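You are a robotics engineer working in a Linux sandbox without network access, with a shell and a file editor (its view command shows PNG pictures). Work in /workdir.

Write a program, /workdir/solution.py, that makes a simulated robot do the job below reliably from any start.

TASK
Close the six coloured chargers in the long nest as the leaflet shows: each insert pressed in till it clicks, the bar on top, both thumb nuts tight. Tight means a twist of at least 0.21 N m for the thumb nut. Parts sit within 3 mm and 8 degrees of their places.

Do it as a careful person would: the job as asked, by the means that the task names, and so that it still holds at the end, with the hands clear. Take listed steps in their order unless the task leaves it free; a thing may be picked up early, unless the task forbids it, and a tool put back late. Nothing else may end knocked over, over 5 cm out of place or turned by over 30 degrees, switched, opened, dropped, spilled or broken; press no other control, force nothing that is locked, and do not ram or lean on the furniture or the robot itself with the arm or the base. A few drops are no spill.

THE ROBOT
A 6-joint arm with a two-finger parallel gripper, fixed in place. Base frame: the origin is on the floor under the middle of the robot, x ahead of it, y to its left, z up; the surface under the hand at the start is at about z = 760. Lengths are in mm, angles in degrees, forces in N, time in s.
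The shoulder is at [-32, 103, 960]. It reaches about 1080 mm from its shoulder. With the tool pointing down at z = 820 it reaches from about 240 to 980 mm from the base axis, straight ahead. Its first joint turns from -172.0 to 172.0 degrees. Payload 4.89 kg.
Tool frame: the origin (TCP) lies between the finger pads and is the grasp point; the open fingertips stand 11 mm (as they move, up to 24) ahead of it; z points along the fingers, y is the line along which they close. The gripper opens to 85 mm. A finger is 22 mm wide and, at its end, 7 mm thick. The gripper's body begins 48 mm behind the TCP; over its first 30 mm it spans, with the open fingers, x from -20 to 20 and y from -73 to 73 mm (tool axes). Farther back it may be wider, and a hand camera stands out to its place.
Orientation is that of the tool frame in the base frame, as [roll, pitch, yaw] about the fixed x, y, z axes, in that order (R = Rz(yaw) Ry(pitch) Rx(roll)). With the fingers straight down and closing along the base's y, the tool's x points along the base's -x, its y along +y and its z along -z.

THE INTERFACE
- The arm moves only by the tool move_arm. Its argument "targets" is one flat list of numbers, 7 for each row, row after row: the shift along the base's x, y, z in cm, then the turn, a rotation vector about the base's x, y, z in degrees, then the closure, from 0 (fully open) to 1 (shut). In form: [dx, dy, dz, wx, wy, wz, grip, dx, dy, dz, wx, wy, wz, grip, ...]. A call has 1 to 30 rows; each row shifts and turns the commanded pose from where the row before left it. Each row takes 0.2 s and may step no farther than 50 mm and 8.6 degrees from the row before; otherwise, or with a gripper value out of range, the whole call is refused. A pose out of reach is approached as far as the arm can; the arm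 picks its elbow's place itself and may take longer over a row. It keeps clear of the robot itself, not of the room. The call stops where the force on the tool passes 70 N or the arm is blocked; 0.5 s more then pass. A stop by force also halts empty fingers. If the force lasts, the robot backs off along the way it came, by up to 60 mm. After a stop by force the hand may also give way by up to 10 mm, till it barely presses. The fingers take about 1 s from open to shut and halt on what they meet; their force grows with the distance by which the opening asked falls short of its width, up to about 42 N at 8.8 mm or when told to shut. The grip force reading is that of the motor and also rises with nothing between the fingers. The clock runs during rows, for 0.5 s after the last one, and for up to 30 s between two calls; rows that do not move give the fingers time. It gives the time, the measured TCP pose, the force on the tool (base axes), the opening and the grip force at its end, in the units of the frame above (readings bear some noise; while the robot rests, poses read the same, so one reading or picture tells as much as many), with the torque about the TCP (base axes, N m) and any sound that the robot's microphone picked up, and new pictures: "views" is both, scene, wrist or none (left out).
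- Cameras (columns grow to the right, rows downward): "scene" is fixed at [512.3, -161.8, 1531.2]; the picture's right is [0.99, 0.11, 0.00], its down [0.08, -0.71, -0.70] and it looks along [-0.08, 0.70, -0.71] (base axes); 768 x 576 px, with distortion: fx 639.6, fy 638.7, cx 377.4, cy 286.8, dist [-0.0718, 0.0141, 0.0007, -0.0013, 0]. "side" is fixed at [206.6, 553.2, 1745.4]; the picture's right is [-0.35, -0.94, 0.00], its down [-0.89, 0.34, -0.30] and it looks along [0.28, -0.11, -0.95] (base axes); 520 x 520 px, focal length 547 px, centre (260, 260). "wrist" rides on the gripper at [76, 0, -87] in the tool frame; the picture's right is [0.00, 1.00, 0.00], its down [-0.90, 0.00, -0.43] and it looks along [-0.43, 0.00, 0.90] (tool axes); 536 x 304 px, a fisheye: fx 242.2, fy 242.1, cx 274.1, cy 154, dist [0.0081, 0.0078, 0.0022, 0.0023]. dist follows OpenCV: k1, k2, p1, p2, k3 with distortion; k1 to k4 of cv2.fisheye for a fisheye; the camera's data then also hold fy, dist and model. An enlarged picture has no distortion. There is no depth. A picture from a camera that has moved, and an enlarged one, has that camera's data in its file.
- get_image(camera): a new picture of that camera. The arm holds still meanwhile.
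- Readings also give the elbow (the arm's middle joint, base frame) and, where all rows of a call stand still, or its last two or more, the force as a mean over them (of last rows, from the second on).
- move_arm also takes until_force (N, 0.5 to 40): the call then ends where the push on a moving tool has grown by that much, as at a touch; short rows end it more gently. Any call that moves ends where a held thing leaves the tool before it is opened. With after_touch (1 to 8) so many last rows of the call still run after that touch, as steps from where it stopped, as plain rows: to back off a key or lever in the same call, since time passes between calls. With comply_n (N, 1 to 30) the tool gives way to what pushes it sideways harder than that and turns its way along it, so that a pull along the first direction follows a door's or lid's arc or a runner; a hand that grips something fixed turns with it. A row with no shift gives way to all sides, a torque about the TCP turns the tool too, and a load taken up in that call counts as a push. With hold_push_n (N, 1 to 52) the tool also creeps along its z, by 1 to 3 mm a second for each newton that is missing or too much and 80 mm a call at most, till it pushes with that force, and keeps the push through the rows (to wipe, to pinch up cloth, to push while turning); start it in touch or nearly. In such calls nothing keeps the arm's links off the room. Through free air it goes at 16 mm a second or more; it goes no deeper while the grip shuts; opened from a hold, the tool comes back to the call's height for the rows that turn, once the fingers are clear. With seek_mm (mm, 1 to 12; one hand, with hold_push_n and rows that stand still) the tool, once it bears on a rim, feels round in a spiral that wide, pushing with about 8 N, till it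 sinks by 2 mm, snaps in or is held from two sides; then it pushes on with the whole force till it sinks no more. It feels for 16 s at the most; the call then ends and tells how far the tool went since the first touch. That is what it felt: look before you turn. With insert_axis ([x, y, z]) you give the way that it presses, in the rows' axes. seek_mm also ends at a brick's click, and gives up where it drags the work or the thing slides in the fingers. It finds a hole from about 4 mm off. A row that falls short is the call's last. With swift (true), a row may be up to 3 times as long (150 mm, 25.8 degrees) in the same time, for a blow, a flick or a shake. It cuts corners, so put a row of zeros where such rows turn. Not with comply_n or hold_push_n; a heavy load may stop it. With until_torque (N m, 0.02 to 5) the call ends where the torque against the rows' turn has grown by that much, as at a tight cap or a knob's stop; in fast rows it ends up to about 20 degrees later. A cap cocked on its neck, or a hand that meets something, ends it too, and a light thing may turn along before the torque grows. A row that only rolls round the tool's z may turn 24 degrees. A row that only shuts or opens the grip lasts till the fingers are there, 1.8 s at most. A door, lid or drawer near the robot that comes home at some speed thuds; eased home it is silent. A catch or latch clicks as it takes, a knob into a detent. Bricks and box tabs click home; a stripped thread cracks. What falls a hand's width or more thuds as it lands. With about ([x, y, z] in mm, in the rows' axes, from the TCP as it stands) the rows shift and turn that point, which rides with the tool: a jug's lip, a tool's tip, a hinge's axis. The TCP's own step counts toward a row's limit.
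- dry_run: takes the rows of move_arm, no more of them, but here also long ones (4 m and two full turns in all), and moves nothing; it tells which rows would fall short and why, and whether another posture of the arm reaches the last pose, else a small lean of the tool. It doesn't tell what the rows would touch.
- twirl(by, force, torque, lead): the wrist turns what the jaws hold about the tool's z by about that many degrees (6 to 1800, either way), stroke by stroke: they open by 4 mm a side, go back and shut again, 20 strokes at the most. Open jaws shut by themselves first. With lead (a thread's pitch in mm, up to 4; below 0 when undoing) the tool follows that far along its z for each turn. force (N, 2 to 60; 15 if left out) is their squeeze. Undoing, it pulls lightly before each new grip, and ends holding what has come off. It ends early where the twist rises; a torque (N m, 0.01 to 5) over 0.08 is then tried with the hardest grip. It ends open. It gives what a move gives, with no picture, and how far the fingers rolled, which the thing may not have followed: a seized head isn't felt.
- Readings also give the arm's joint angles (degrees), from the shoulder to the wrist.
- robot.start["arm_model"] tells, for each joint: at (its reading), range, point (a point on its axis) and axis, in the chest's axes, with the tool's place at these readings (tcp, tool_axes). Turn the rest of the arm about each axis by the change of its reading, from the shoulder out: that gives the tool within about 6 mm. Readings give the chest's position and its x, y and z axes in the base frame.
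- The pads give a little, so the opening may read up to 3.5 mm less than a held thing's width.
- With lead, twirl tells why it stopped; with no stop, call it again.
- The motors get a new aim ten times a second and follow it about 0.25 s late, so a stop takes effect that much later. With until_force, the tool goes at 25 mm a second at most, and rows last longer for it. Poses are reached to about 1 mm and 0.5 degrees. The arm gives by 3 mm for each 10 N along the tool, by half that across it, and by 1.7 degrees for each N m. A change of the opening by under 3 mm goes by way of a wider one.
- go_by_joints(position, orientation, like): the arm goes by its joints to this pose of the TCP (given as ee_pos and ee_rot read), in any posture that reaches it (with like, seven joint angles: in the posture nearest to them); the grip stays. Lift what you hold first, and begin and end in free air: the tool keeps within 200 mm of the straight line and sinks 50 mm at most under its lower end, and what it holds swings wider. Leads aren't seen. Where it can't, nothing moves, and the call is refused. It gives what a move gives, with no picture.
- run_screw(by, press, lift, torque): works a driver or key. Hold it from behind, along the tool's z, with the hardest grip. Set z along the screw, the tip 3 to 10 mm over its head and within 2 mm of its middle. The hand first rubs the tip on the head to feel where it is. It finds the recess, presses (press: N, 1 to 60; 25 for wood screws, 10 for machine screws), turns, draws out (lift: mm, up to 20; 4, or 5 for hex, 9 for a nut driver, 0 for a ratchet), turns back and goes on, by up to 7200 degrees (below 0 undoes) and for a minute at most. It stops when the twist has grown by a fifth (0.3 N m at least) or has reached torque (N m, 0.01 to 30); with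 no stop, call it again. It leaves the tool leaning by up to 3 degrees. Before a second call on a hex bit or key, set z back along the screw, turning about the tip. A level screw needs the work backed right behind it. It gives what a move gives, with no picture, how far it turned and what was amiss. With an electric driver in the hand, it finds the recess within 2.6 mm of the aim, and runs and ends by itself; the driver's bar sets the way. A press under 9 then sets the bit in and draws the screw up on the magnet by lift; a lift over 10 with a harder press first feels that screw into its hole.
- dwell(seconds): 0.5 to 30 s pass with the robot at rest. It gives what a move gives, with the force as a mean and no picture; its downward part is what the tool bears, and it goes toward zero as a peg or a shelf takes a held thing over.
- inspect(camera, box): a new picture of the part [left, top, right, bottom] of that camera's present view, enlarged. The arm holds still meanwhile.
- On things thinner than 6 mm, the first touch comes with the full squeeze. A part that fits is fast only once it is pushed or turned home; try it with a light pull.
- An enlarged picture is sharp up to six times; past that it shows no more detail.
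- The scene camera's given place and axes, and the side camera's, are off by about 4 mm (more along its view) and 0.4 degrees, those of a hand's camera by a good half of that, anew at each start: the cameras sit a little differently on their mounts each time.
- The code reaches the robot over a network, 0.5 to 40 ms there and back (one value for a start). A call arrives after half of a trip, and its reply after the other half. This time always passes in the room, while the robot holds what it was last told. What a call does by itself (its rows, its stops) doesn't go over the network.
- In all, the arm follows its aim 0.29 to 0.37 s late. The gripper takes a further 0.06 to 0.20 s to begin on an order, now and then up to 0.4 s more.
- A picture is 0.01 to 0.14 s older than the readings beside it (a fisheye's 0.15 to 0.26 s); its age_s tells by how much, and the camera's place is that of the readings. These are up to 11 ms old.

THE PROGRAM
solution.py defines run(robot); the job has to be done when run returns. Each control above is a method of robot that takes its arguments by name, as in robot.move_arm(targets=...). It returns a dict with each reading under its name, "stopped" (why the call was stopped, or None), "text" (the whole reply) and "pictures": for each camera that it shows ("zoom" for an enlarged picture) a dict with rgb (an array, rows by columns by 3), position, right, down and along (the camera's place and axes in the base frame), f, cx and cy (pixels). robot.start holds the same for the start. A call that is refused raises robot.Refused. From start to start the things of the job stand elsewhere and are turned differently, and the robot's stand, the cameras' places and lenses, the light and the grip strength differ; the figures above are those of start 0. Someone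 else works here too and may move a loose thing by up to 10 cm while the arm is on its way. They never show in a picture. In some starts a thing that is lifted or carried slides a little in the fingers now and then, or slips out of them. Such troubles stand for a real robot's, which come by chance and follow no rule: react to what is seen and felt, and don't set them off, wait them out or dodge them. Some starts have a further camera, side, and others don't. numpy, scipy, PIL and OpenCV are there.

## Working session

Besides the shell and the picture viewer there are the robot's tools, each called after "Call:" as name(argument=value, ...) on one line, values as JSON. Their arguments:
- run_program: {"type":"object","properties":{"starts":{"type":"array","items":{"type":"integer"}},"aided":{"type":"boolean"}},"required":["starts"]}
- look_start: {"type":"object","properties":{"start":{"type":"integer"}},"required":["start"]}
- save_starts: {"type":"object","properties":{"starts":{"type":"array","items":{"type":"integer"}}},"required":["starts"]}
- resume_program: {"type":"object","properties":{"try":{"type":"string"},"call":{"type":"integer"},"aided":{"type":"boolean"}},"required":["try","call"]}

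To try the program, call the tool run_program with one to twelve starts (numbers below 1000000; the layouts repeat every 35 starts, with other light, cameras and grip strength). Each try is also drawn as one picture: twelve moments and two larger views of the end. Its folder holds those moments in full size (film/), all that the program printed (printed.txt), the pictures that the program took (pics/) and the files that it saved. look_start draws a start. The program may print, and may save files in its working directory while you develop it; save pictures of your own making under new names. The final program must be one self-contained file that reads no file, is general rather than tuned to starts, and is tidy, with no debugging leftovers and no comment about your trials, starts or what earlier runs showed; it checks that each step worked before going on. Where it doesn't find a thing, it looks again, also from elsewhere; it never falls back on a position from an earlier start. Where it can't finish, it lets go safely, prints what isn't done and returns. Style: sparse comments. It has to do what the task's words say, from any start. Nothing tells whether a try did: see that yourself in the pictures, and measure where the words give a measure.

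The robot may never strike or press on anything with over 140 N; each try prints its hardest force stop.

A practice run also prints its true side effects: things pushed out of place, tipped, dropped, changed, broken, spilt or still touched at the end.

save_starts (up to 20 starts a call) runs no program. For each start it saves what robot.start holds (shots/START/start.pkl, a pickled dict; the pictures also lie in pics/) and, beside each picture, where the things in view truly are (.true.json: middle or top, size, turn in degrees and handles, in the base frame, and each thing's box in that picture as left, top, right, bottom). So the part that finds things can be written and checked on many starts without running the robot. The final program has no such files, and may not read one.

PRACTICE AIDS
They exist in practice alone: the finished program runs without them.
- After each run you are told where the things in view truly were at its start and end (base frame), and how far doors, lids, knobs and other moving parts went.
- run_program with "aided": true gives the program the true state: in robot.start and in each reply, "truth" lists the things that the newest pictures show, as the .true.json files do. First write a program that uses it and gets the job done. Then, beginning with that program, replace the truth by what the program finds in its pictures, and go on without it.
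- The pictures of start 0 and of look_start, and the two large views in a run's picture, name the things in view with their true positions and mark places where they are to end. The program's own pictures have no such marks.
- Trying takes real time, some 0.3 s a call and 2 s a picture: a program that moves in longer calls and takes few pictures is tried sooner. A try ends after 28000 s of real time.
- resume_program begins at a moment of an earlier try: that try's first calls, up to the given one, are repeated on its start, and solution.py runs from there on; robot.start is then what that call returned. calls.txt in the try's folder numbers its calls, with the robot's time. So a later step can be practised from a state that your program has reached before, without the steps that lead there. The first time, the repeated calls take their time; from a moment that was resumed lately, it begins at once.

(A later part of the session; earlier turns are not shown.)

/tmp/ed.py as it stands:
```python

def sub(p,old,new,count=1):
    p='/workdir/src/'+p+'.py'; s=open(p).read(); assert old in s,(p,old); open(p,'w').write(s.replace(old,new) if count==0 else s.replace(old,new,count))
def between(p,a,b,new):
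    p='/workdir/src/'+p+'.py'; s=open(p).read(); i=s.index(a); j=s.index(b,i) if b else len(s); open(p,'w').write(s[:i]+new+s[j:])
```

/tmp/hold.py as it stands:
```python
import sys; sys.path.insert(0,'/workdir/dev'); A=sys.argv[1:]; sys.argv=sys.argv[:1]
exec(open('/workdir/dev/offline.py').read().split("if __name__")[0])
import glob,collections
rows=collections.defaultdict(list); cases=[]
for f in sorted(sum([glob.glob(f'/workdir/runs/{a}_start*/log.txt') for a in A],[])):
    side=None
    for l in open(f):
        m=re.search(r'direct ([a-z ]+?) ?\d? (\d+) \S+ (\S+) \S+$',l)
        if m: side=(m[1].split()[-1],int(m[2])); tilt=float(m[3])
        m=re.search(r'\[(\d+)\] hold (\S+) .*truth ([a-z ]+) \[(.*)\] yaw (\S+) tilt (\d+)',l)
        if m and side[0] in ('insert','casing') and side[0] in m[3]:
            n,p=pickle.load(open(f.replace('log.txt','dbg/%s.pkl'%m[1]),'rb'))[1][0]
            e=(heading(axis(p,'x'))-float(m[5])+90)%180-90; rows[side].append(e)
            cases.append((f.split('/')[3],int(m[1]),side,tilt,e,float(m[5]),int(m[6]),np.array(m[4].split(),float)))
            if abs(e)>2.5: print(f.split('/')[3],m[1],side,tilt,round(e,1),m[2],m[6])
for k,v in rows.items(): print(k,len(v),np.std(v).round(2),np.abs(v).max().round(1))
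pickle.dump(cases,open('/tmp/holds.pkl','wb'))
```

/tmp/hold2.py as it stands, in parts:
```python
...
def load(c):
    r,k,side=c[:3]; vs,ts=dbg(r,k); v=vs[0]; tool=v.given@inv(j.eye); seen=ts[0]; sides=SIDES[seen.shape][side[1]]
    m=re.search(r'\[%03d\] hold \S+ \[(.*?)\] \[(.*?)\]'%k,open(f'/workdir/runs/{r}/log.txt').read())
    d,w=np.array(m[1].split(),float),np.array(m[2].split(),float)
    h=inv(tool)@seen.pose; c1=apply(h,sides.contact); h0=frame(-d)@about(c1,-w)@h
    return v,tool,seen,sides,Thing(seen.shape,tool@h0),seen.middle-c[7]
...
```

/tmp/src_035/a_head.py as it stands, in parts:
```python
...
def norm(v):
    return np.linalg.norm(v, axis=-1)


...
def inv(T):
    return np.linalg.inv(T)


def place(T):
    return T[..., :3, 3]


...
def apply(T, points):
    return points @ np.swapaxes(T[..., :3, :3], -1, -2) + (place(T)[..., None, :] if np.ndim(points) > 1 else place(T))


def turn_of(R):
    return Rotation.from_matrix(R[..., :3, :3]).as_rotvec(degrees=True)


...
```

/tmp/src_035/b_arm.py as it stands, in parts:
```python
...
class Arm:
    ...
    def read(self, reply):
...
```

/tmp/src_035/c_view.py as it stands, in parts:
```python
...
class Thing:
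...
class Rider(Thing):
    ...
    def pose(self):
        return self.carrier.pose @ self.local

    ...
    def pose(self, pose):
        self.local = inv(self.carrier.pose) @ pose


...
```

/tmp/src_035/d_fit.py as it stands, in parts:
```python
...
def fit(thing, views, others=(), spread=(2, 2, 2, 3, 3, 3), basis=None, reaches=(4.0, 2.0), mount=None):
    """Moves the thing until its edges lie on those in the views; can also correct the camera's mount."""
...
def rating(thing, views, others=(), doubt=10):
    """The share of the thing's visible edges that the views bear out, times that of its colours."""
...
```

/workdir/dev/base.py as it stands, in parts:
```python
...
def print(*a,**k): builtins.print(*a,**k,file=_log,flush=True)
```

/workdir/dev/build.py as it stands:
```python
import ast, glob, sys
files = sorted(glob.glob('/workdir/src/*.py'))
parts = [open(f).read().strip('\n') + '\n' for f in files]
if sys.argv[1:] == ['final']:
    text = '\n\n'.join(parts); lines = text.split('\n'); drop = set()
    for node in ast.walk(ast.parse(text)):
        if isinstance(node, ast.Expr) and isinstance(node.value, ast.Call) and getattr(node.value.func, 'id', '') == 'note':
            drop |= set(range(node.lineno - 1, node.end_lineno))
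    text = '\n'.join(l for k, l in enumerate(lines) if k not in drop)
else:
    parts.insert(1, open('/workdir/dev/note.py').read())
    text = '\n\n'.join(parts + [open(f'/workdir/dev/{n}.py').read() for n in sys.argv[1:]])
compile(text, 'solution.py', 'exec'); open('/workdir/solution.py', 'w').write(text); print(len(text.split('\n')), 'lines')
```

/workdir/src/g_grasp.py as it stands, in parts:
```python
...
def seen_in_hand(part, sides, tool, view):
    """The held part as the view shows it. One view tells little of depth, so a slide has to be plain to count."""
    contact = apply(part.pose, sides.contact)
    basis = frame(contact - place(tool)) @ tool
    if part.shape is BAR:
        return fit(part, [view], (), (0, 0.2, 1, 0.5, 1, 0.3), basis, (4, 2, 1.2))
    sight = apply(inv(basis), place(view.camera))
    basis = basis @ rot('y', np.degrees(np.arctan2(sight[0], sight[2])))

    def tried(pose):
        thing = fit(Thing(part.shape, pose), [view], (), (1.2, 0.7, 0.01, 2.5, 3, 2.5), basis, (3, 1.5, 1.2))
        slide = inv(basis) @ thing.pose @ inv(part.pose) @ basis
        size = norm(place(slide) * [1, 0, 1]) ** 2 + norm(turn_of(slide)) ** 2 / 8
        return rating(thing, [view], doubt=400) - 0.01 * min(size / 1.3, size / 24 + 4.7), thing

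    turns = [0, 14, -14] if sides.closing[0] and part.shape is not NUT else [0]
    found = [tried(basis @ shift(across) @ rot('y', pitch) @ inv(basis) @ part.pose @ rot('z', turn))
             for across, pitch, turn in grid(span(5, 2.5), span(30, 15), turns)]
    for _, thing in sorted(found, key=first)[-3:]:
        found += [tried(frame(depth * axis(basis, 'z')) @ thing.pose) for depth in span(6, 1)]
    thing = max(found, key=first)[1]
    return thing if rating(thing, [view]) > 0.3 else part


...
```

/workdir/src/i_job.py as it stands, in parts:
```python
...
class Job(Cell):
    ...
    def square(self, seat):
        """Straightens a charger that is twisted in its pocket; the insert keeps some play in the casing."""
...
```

```bash
cd /workdir && python3 /tmp/hold.py 024 025 030 031 032 033 035 > /dev/null; cat > /tmp/hold3.py <<'EOF'
import sys; A0=sys.argv[1:]; sys.argv=[sys.argv[0],'none']
src=open('/tmp/hold2.py').read().split("if A[0]=='show'")[0]; exec(src)
import collections
rows=collections.defaultdict(list); last=None
for c in cases:
    if last==(c[0],c[1]-1): last=(c[0],c[1]); continue
    last=(c[0],c[1])
    v,tool,seen,sides,prior,true=load(c); R=tool[:3,:3]
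    slide=inv(tool)@seen.pose@inv(prior.pose)@tool
    if c[3]>12: continue
    rows[c[2]].append([*(prior.middle-true)@R,*(seen.middle-true)@R,*turn_of(slide),*(apply(seen.pose,sides.contact)-apply(prior.pose,sides.contact))@R, c[6]])
for k,r in rows.items():
    r=np.array(r); print(k,len(r)); 
    for n,s in (('prior',slice(0,3)),('seen',slice(3,6)),('turn',slice(6,9)),('shift',slice(9,12))): print('  ',n,np.median(r[:,s],0).round(2),'sd',r[:,s].std(0).round(2),'max',np.abs(r[:,s]-np.median(r[:,s],0)).max(0).round(1))
    print('   true tilt',np.bincount(r[:,12].astype(int)))
EOF
python3 /tmp/hold3.py
```

```text
('casing', 0) 202
   prior [-0.03 -0.08  0.87] sd [0.47 0.38 1.02] max [1.8 1.1 7.1]
   seen [-0.89  0.    1.51] sd [0.53 0.45 0.59] max [1.9 1.3 2. ]
   turn [-0.2  -0.6  -0.04] sd [0.59 0.51 0.21] max [1.8 6.3 0.6]
   shift [-0.62  0.01  0.73] sd [0.44 0.37 0.85] max [2.  0.9 6.7]
   true tilt [121  76   4   0   0   0   0   1]
('insert', 0) 98
   prior [-0.1   0.04  0.86] sd [0.42 0.46 0.79] max [1.3 1.3 2.6]
   seen [-0.23 -0.03  1.06] sd [0.58 0.47 0.67] max [1.6 1.3 1.7]
   turn [-0.05 -0.   -0.19] sd [1.1  0.48 0.39] max [3.5 2.6 1.2]
   shift [-0.17 -0.04  0.17] sd [0.46 0.3  0.56] max [1.2 1.  2.5]
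   true tilt [31 56  7  4]
('insert', 1) 15
   prior [-0.2  -0.11  0.65] sd [2.06 0.63 0.55] max [7.5 2.2 1.3]
   seen [-0.5   0.16  0.76] sd [0.46 0.39 0.48] max [0.9 0.9 1.2]
   turn [-0.4  -0.27 -0.1 ] sd [1.37 7.11 4.26] max [ 5.2 27.9 16.9]
   shift [-0.07  0.11 -0.04] sd [0.68 0.29 0.46] max [1.9 0.6 1. ]
   true tilt [6 6 1 0 0 0 0 0 0 1 0 0 0 0 0 0 0 0 0 0 0 0 0 0 1]
('casing', 1) 2
   prior [-0.52  0.02  0.99] sd [0.35 0.21 0.3 ] max [0.3 0.2 0.3]
   seen [-0.66 -0.18  1.43] sd [0.06 0.11 0.04] max [0.1 0.1 0. ]
   turn [ 0.35  0.31 -0.01] sd [0.24 0.25 0.23] max [0.2 0.3 0.2]
   shift [-0.26 -0.07  0.44] sd [0.5  0.23 0.26] max [0.5 0.2 0.3]
   true tilt [0 2]
```

```bash
cd /workdir && cat >> /tmp/hold3.py <<'EOF'
for k in (('casing',0),('insert',0),('insert',1)):
    r=np.array(rows[k]); 
    for a,b in ((0,0),(1.2,1.5),(1.6,2),(2,2),(2.5,2.5),(3,3)):
        keep=(norm(r[:,9:12])<a)&(norm(r[:,6:9])<b); e=np.where(keep[:,None],r[:,0:2],r[:,3:5])
        print(k,a,b,'kept',keep.mean().round(2),'rms',np.sqrt((e**2).mean(0)).round(2),'>1.2:',(np.abs(e).max(1)>1.2).sum(),np.abs(e).max(0).round(1))
EOF
python3 /tmp/hold3.py | tail -18
```

```text
('casing', 0) 0 0 kept 0.0 rms [1.05 0.45] >1.2: 59 [2.2 1.3]
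('casing', 0) 1.2 1.5 kept 0.66 rms [0.79 0.43] >1.2: 30 [2.2 1.2]
('casing', 0) 1.6 2 kept 0.88 rms [0.66 0.38] >1.2: 15 [2.2 0.9]
('casing', 0) 2 2 kept 0.92 rms [0.61 0.38] >1.2: 11 [2.2 0.9]
('casing', 0) 2.5 2.5 kept 0.97 rms [0.54 0.39] >1.2: 6 [2.1 1. ]
('casing', 0) 3 3 kept 0.98 rms [0.51 0.39] >1.2: 4 [2.1 1. ]
('insert', 0) 0 0 kept 0.0 rms [0.63 0.48] >1.2: 5 [1.8 1.4]
('insert', 0) 1.2 1.5 kept 0.77 rms [0.53 0.46] >1.2: 4 [1.8 1.4]
('insert', 0) 1.6 2 kept 0.89 rms [0.51 0.48] >1.2: 4 [1.8 1.4]
('insert', 0) 2 2 kept 0.89 rms [0.51 0.48] >1.2: 4 [1.8 1.4]
('insert', 0) 2.5 2.5 kept 0.94 rms [0.44 0.47] >1.2: 3 [1.4 1.4]
('insert', 0) 3 3 kept 0.96 rms [0.44 0.47] >1.2: 3 [1.4 1.4]
('insert', 1) 0 0 kept 0.0 rms [0.64 0.39] >1.2: 1 [1.4 0.7]
('insert', 1) 1.2 1.5 kept 0.67 rms [0.58 0.32] >1.2: 1 [1.4 0.7]
('insert', 1) 1.6 2 kept 0.87 rms [0.61 0.32] >1.2: 1 [1.4 0.7]
('insert', 1) 2 2 kept 0.87 rms [0.61 0.32] >1.2: 1 [1.4 0.7]
('insert', 1) 2.5 2.5 kept 0.87 rms [0.61 0.32] >1.2: 1 [1.4 0.7]
('insert', 1) 3 3 kept 0.87 rms [0.61 0.32] >1.2: 1 [1.4 0.7]
```

```bash
cd /workdir && sed -i "s/side\[0\] in ('insert','casing')/side[0] in ('insert','casing','nut')/; s/side=(m\[1\].split()\[-1\],int(m\[2\]))/side=(m[1].split()[-1],int(m[2]))/" /tmp/hold.py && python3 /tmp/hold.py 024 025 030 031 032 033 035 >/dev/null; sed -i "s/rows\[c\[2\]\].append/rows[c[2] if c[2][0]!='nut' else ('nut',0)].append/; s/for k in (('casing',0),('insert',0),('insert',1))/for k in (('nut',0),)/" /tmp/hold3.py; python3 /tmp/hold3.py | grep -A5 "nut" | head -14
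```

```text
('nut', 0) 70
   prior [0.05 0.01 0.83] sd [0.49 0.32 1.33] max [1.3 0.7 5. ]
   seen [ 0.07 -0.05  0.73] sd [0.51 0.43 1.38] max [1.5 1.1 4.5]
   turn [ 0.   -0.2  -0.02] sd [0.35 0.54 0.14] max [1.  1.7 0.5]
   shift [-0.04 -0.04 -0.12] sd [0.44 0.33 0.64] max [1.1 0.8 3.9]
   true tilt [33 30  0  0  0  0  0  0  0  0  0  0  0  0  0  0  0  0  0  0  0  0  0  0  0  0  0  0  0  0  0  0  0  0  0  0  0  0  0  0  0  0  0  0  0  0  0  0  0  0  0  0  0  0  0  0
--
('nut', 0) 0 0 kept 0.0 rms [0.51 0.44] >1.2: 3 [1.5 1.2]
('nut', 0) 1.2 1.5 kept 0.93 rms [0.5  0.32] >1.2: 1 [1.4 0.7]
('nut', 0) 1.6 2 kept 0.97 rms [0.51 0.32] >1.2: 2 [1.4 0.7]
('nut', 0) 2 2 kept 0.97 rms [0.51 0.32] >1.2: 2 [1.4 0.7]
('nut', 0) 2.5 2.5 kept 0.99 rms [0.49 0.32] >1.2: 1 [1.3 0.7]
('nut', 0) 3 3 kept 0.99 rms [0.49 0.32] >1.2: 1 [1.3 0.7]
```

```bash
cd /workdir && cat > /tmp/p1.py <<'EOF'
exec(open('/tmp/ed.py').read())
between('g_grasp','    def tried(pose):','    turns = [0, 14, -14]','''    def slide(thing):
        motion = inv(basis) @ thing.pose @ inv(part.pose) @ basis
        return norm(place(motion) * [1, 0, 1]), norm(turn_of(motion))

    def tried(pose):
        thing = fit(Thing(part.shape, pose), [view], (), (1.2, 0.7, 0.01, 2.5, 3, 2.5), basis, (3, 1.5, 1.2))
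        size = np.square(slide(thing)) @ [1, 1 / 8]
        return rating(thing, [view], doubt=400) - 0.01 * min(size / 1.3, size / 24 + 4.7), thing

''')
sub('g_grasp',"    return thing if rating(thing, [view]) > 0.3 else part","    return thing if max(slide(thing)) > 2.3 and rating(thing, [view]) > 0.3 else part")
EOF
python3 /tmp/p1.py; python3 dev/build.py; rm -rf /tmp/src_036; cp -r src /tmp/src_036
```

```text
1752 lines
```

Call:
run_program(starts=[77,54,40,41,46,52], aided=true)

```text
start 77: the program ran to its end; ended at 1062 s after 368 calls; force stops 0; side effects: none; picture: runs/036_start77/film.png
truly, at the start (base frame, mm): closing nest middle [418.0, 546.0, 806.0], turned -46.0 degrees; blue casing middle [580.0, 593.0, 793.0], turned 45.0 degrees; red casing middle [450.0, 723.0, 793.0], turned 45.0 degrees; yellow casing middle [515.0, 658.0, 793.0], turned 45.0 degrees; yellow casing middle [593.0, 384.0, 788.0], turned 26.0 degrees; blue casing middle [482.0, 690.0, 793.0], turned 45.0 degrees; red casing middle [547.0, 625.0, 793.0], turned 45.0 degrees; clamp bar middle [601.0, 768.0, 794.0], turned 127.0 degrees; power insert middle [496.0, 769.0, 789.0], turned 45.0 degrees; power insert middle [529.0, 737.0, 789.0], turned 45.0 degrees; power insert middle [561.0, 704.0, 789.0], turned 45.0 degrees; power insert middle [594.0, 672.0, 789.0], turned 45.0 degrees; power insert middle [626.0, 639.0, 789.0], turned 45.0 degrees; power insert middle [659.0, 607.0, 789.0], turned 45.0 degrees; thumb nut middle [444.0, 775.0, 793.0], turned -45.0 degrees; thumb nut middle [665.0, 554.0, 793.0], turned -45.0 degrees
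truly, at the end (base frame, mm): closing nest middle [418.0, 546.0, 806.0], turned -46.0 degrees; blue casing middle [458.0, 505.0, 796.0], turned 44.0 degrees; red casing middle [379.0, 587.0, 796.0], turned 44.0 degrees; yellow casing middle [405.0, 560.0, 796.0], turned 44.0 degrees; yellow casing middle [432.0, 532.0, 796.0], turned 43.0 degrees; blue casing middle [352.0, 615.0, 796.0], turned 43.0 degrees; red casing middle [485.0, 479.0, 796.0], turned 43.0 degrees; clamp bar middle [418.0, 547.0, 835.0], turned 134.0 degrees; power insert middle [485.0, 479.0, 808.0], turned 44.0 degrees; power insert middle [432.0, 532.0, 808.0], turned 44.0 degrees; power insert middle [405.0, 560.0, 808.0], turned 43.0 degrees; power insert middle [458.0, 505.0, 808.0], turned 43.0 degrees; power insert middle [352.0, 615.0, 808.0], turned 44.0 degrees; power insert middle [379.0, 587.0, 808.0], turned 43.0 degrees; thumb nut middle [516.0, 444.0, 849.0], turned 105.0 degrees; thumb nut middle [320.0, 649.0, 849.0], turned -120.0 degrees
Done: six chargers closed and clamped.

start 54: the program ran to its end; ended at 1856 s after 642 calls; force stops 0; side effects: none; picture: runs/036_start54/film.png
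truly, at the start (base frame, mm): closing nest middle [424.0, 471.0, 806.0], turned 139.0 degrees; blue casing middle [615.0, 486.0, 793.0], turned 45.0 degrees; red casing middle [485.0, 617.0, 793.0], turned 45.0 degrees; yellow casing middle [550.0, 552.0, 793.0], turned 45.0 degrees; yellow casing middle [729.0, 302.0, 788.0], turned -142.0 degrees; blue casing middle [518.0, 584.0, 793.0], turned 45.0 degrees; red casing middle [583.0, 519.0, 793.0], turned 45.0 degrees; clamp bar middle [660.0, 629.0, 792.0], turned -45.0 degrees; power insert middle [532.0, 663.0, 789.0], turned 45.0 degrees; power insert middle [458.0, 753.0, 767.0], turned 64.0 degrees; power insert middle [597.0, 598.0, 789.0], turned 45.0 degrees; power insert middle [672.0, 681.0, 779.0], turned -46.0 degrees; power insert middle [662.0, 533.0, 789.0], turned 45.0 degrees; power insert middle [694.0, 501.0, 789.0], turned 45.0 degrees; thumb nut middle [479.0, 669.0, 793.0], turned -45.0 degrees; thumb nut middle [700.0, 448.0, 793.0], turned -45.0 degrees
truly, at the end (base frame, mm): closing nest middle [423.0, 471.0, 806.0], turned 139.0 degrees; blue casing middle [381.0, 509.0, 796.0], turned 49.0 degrees; red casing middle [467.0, 434.0, 796.0], turned -131.0 degrees; yellow casing middle [438.0, 459.0, 796.0], turned 50.0 degrees; yellow casing middle [410.0, 484.0, 796.0], turned 49.0 degrees; blue casing middle [495.0, 408.0, 796.0], turned -131.0 degrees; red casing middle [351.0, 533.0, 796.0], turned 50.0 degrees; clamp bar middle [424.0, 471.0, 835.0], turned -41.0 degrees; power insert middle [438.0, 459.0, 808.0], turned -130.0 degrees; power insert middle [381.0, 509.0, 808.0], turned -132.0 degrees; power insert middle [467.0, 434.0, 808.0], turned -131.0 degrees; power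 insert middle [410.0, 484.0, 808.0], turned -131.0 degrees; power insert middle [351.0, 533.0, 808.0], turned -130.0 degrees; power insert middle [495.0, 408.0, 808.0], turned -130.0 degrees; thumb nut middle [316.0, 563.0, 849.0], turned -140.0 degrees; thumb nut middle [531.0, 378.0, 849.0], turned 44.0 degrees
Looking again: stopped in row 7: the held thing left the tool; the commanded pose is now the measured one
Looking again: no thumb nut was found that can be taken
Looking again: no thumb nut was found that can be taken
Looking again: no thumb nut was found that can be taken
Looking again: no thumb nut was found that can be taken
Looking again: no thumb nut was found that can be taken
Looking again: there is no ground to set the part on
Done: six chargers closed and clamped.

start 40: the program ran to its end; ended at 1204 s after 395 calls; force stops 0; side effects: none; picture: runs/036_start40/film.png
truly, at the start (base frame, mm): closing nest middle [489.0, 420.0, 806.0], turned -47.0 degrees; blue casing middle [607.0, 478.0, 793.0], turned 46.0 degrees; red casing middle [671.0, 702.0, 788.0], turned -42.0 degrees; yellow casing middle [541.0, 542.0, 793.0], turned 46.0 degrees; yellow casing middle [640.0, 446.0, 793.0], turned 46.0 degrees; blue casing middle [508.0, 574.0, 793.0], turned 46.0 degrees; red casing middle [574.0, 510.0, 793.0], turned 46.0 degrees; clamp bar middle [649.0, 621.0, 792.0], turned -44.0 degrees; power insert middle [521.0, 654.0, 789.0], turned 46.0 degrees; power insert middle [706.0, 642.0, 767.0], turned 135.0 degrees; power insert middle [587.0, 590.0, 789.0], turned 46.0 degrees; power insert middle [620.0, 558.0, 789.0], turned 46.0 degrees; power insert middle [781.0, 585.0, 779.0], turned 77.0 degrees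; power insert middle [672.0, 366.0, 767.0], turned 112.0 degrees; thumb nut middle [468.0, 659.0, 793.0], turned -44.0 degrees; thumb nut middle [440.0, 616.0, 796.0], turned -17.0 degrees
truly, at the end (base frame, mm): closing nest middle [489.0, 420.0, 806.0], turned -47.0 degrees; blue casing middle [528.0, 379.0, 796.0], turned 43.0 degrees; red casing middle [553.0, 350.0, 796.0], turned 42.0 degrees; yellow casing middle [502.0, 406.0, 796.0], turned 43.0 degrees; yellow casing middle [476.0, 435.0, 796.0], turned 44.0 degrees; blue casing middle [425.0, 490.0, 796.0], turned 43.0 degrees; red casing middle [449.0, 462.0, 796.0], turned 43.0 degrees; clamp bar middle [489.0, 420.0, 835.0], turned 133.0 degrees; power insert middle [502.0, 406.0, 808.0], turned 44.0 degrees; power insert middle [449.0, 462.0, 808.0], turned 43.0 degrees; power insert middle [553.0, 350.0, 808.0], turned 43.0 degrees; power insert middle [528.0, 379.0, 808.0], turned 44.0 degrees; power insert middle [476.0, 435.0, 808.0], turned 43.0 degrees; power insert middle [425.0, 490.0, 808.0], turned 42.0 degrees; thumb nut middle [392.0, 524.0, 849.0], turned 121.0 degrees; thumb nut middle [585.0, 317.0, 849.0], turned -110.0 degrees
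Done: six chargers closed and clamped.

start 41: the program ran to its end; ended at 1307 s after 451 calls; force stops 0; side effects: none; picture: runs/036_start41/film.png
truly, at the start (base frame, mm): closing nest middle [561.0, 189.0, 806.0], turned 113.0 degrees; blue casing middle [721.0, 239.0, 793.0], turned 45.0 degrees; red casing middle [591.0, 369.0, 793.0], turned 45.0 degrees; yellow casing middle [656.0, 304.0, 793.0], turned 45.0 degrees; yellow casing middle [754.0, 206.0, 793.0], turned 45.0 degrees; blue casing middle [624.0, 337.0, 793.0], turned 45.0 degrees; red casing middle [689.0, 272.0, 793.0], turned 45.0 degrees; clamp bar middle [766.0, 381.0, 792.0], turned -45.0 degrees; power insert middle [529.0, 441.0, 767.0], turned 136.0 degrees; power insert middle [794.0, 435.0, 767.0], turned -32.0 degrees; power insert middle [703.0, 351.0, 789.0], turned 45.0 degrees; power insert middle [735.0, 318.0, 789.0], turned 45.0 degrees; power insert middle [798.0, 119.0, 767.0], turned -176.0 degrees; power insert middle [800.0, 253.0, 789.0], turned 45.0 degrees; thumb nut middle [623.0, 433.0, 796.0], turned -69.0 degrees; thumb nut middle [806.0, 201.0, 793.0], turned -45.0 degrees
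truly, at the end (base frame, mm): closing nest middle [561.0, 189.0, 806.0], turned 113.0 degrees; blue casing middle [541.0, 242.0, 796.0], turned -157.0 degrees; red casing middle [585.0, 138.0, 796.0], turned -156.0 degrees; yellow casing middle [555.0, 207.0, 796.0], turned -157.0 degrees; yellow casing middle [570.0, 173.0, 796.0], turned -156.0 degrees; blue casing middle [601.0, 103.0, 796.0], turned -157.0 degrees; red casing middle [525.0, 277.0, 796.0], turned -155.0 degrees; clamp bar middle [562.0, 189.0, 835.0], turned -67.0 degrees; power insert middle [541.0, 242.0, 808.0], turned -156.0 degrees; power insert middle [555.0, 207.0, 808.0], turned -157.0 degrees; power insert middle [585.0, 138.0, 808.0], turned -157.0 degrees; power insert middle [601.0, 103.0, 808.0], turned -157.0 degrees; power insert middle [525.0, 277.0, 808.0], turned -157.0 degrees; power insert middle [570.0, 173.0, 808.0], turned -157.0 degrees; thumb nut middle [618.0, 59.0, 849.0], turned 18.0 degrees; thumb nut middle [505.0, 320.0, 849.0], turned 42.0 degrees
Done: six chargers closed and clamped.

start 46: the program ran to its end; ended at 1021 s after 416 calls; force stops 0; side effects: none; picture: runs/036_start46/film.png
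truly, at the start (base frame, mm): closing nest middle [554.0, 255.0, 806.0], turned -63.0 degrees; blue casing middle [805.0, 490.0, 788.0], turned 154.0 degrees; red casing middle [520.0, 511.0, 793.0], turned 45.0 degrees; yellow casing middle [585.0, 445.0, 793.0], turned 45.0 degrees; yellow casing middle [683.0, 348.0, 793.0], turned 45.0 degrees; blue casing middle [553.0, 478.0, 793.0], turned 45.0 degrees; red casing middle [483.0, 664.0, 788.0], turned -36.0 degrees; clamp bar middle [695.0, 523.0, 792.0], turned -45.0 degrees; power insert middle [567.0, 557.0, 789.0], turned 45.0 degrees; power insert middle [734.0, 573.0, 767.0], turned 124.0 degrees; power insert middle [632.0, 492.0, 789.0], turned 45.0 degrees; power insert middle [665.0, 460.0, 789.0], turned 45.0 degrees; power insert middle [697.0, 427.0, 789.0], turned 45.0 degrees; power insert middle [730.0, 395.0, 789.0], turned 45.0 degrees; thumb nut middle [515.0, 563.0, 793.0], turned -45.0 degrees; thumb nut middle [735.0, 342.0, 793.0], turned -45.0 degrees
truly, at the end (base frame, mm): closing nest middle [554.0, 255.0, 806.0], turned -63.0 degrees; blue casing middle [579.0, 204.0, 796.0], turned 27.0 degrees; red casing middle [527.0, 305.0, 796.0], turned 28.0 degrees; yellow casing middle [561.0, 238.0, 796.0], turned 27.0 degrees; yellow casing middle [544.0, 273.0, 796.0], turned 27.0 degrees; blue casing middle [514.0, 336.0, 811.0], turned -153.0 degrees; red casing middle [596.0, 170.0, 796.0], turned -153.0 degrees; clamp bar middle [695.0, 523.0, 792.0], turned -45.0 degrees; power insert middle [567.0, 557.0, 789.0], turned 45.0 degrees; power insert middle [734.0, 573.0, 767.0], turned 124.0 degrees; power insert middle [632.0, 492.0, 789.0], turned 45.0 degrees; power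 insert middle [517.0, 332.0, 821.0], turned -154.0 degrees; power insert middle [697.0, 427.0, 789.0], turned 45.0 degrees; power insert middle [730.0, 395.0, 789.0], turned 45.0 degrees; thumb nut middle [515.0, 563.0, 793.0], turned -45.0 degrees; thumb nut middle [735.0, 342.0, 793.0], turned -45.0 degrees
Looking again: the insert 1 is not in its seat
Looking again: the blue casing 1 is not in its seat
Looking again: no blue casing was found that can be taken
Looking again: no blue casing was found that can be taken
Looking again: no blue casing was found that can be taken
Looking again: no blue casing was found that can be taken
Looking again: no blue casing was found that can be taken
Looking again: no blue casing was found that can be taken
Not done: blue casing 1, insert 1, insert 2, insert 3, insert 4, insert 5, insert 6, bar, thumb nut 1, thumb nut 2

start 52: the program ran to its end; ended at 2084 s after 635 calls; force stops 0; side effects: none; picture: runs/036_start52/film.png
truly, at the start (base frame, mm): closing nest middle [612.0, 347.0, 806.0], turned 156.0 degrees; blue casing middle [789.0, 352.0, 788.0], turned -90.0 degrees; red casing middle [473.0, 521.0, 788.0], turned 55.0 degrees; yellow casing middle [621.0, 552.0, 793.0], turned 45.0 degrees; yellow casing middle [718.0, 454.0, 793.0], turned 45.0 degrees; blue casing middle [534.0, 773.0, 788.0], turned 101.0 degrees; red casing middle [653.0, 519.0, 793.0], turned 45.0 degrees; clamp bar middle [730.0, 629.0, 792.0], turned -45.0 degrees; power insert middle [602.0, 663.0, 789.0], turned 45.0 degrees; power insert middle [715.0, 709.0, 779.0], turned 136.0 degrees; power insert middle [668.0, 598.0, 789.0], turned 45.0 degrees; power insert middle [700.0, 566.0, 789.0], turned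 45.0 degrees; power insert middle [779.0, 672.0, 767.0], turned 132.0 degrees; power insert middle [765.0, 501.0, 789.0], turned 45.0 degrees; thumb nut middle [550.0, 669.0, 793.0], turned -45.0 degrees; thumb nut middle [805.0, 483.0, 796.0], turned 69.0 degrees
truly, at the end (base frame, mm): closing nest middle [612.0, 347.0, 806.0], turned 156.0 degrees; blue casing middle [699.0, 307.0, 796.0], turned 66.0 degrees; red casing middle [526.0, 384.0, 796.0], turned -113.0 degrees; yellow casing middle [595.0, 354.0, 796.0], turned -114.0 degrees; yellow casing middle [629.0, 338.0, 796.0], turned -114.0 degrees; blue casing middle [561.0, 370.0, 796.0], turned 66.0 degrees; red casing middle [664.0, 323.0, 796.0], turned -114.0 degrees; clamp bar middle [730.0, 629.0, 792.0], turned -45.0 degrees; power insert middle [629.0, 338.0, 808.0], turned -114.0 degrees; power insert middle [699.0, 307.0, 808.0], turned -114.0 degrees; power insert middle [526.0, 384.0, 808.0], turned -114.0 degrees; power insert middle [561.0, 370.0, 808.0], turned -114.0 degrees; power insert middle [444.0, 553.0, 767.0], turned -110.0 degrees; power insert middle [595.0, 354.0, 808.0], turned -114.0 degrees; thumb nut middle [550.0, 669.0, 793.0], turned -45.0 degrees; thumb nut middle [805.0, 483.0, 796.0], turned 69.0 degrees
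Looking again: no blue casing was found that can be taken
Looking again: no insert was found that can be taken
Looking again: no insert was found that can be taken
Looking again: no insert was found that can be taken
Looking again: no insert was found that can be taken
Looking again: no insert was found that can be taken
Looking again: no insert was found that can be taken
Looking again: no insert was found that can be taken
Looking again: no insert was found that can be taken
Not done: insert 2, bar, thumb nut 1, thumb nut 2
```

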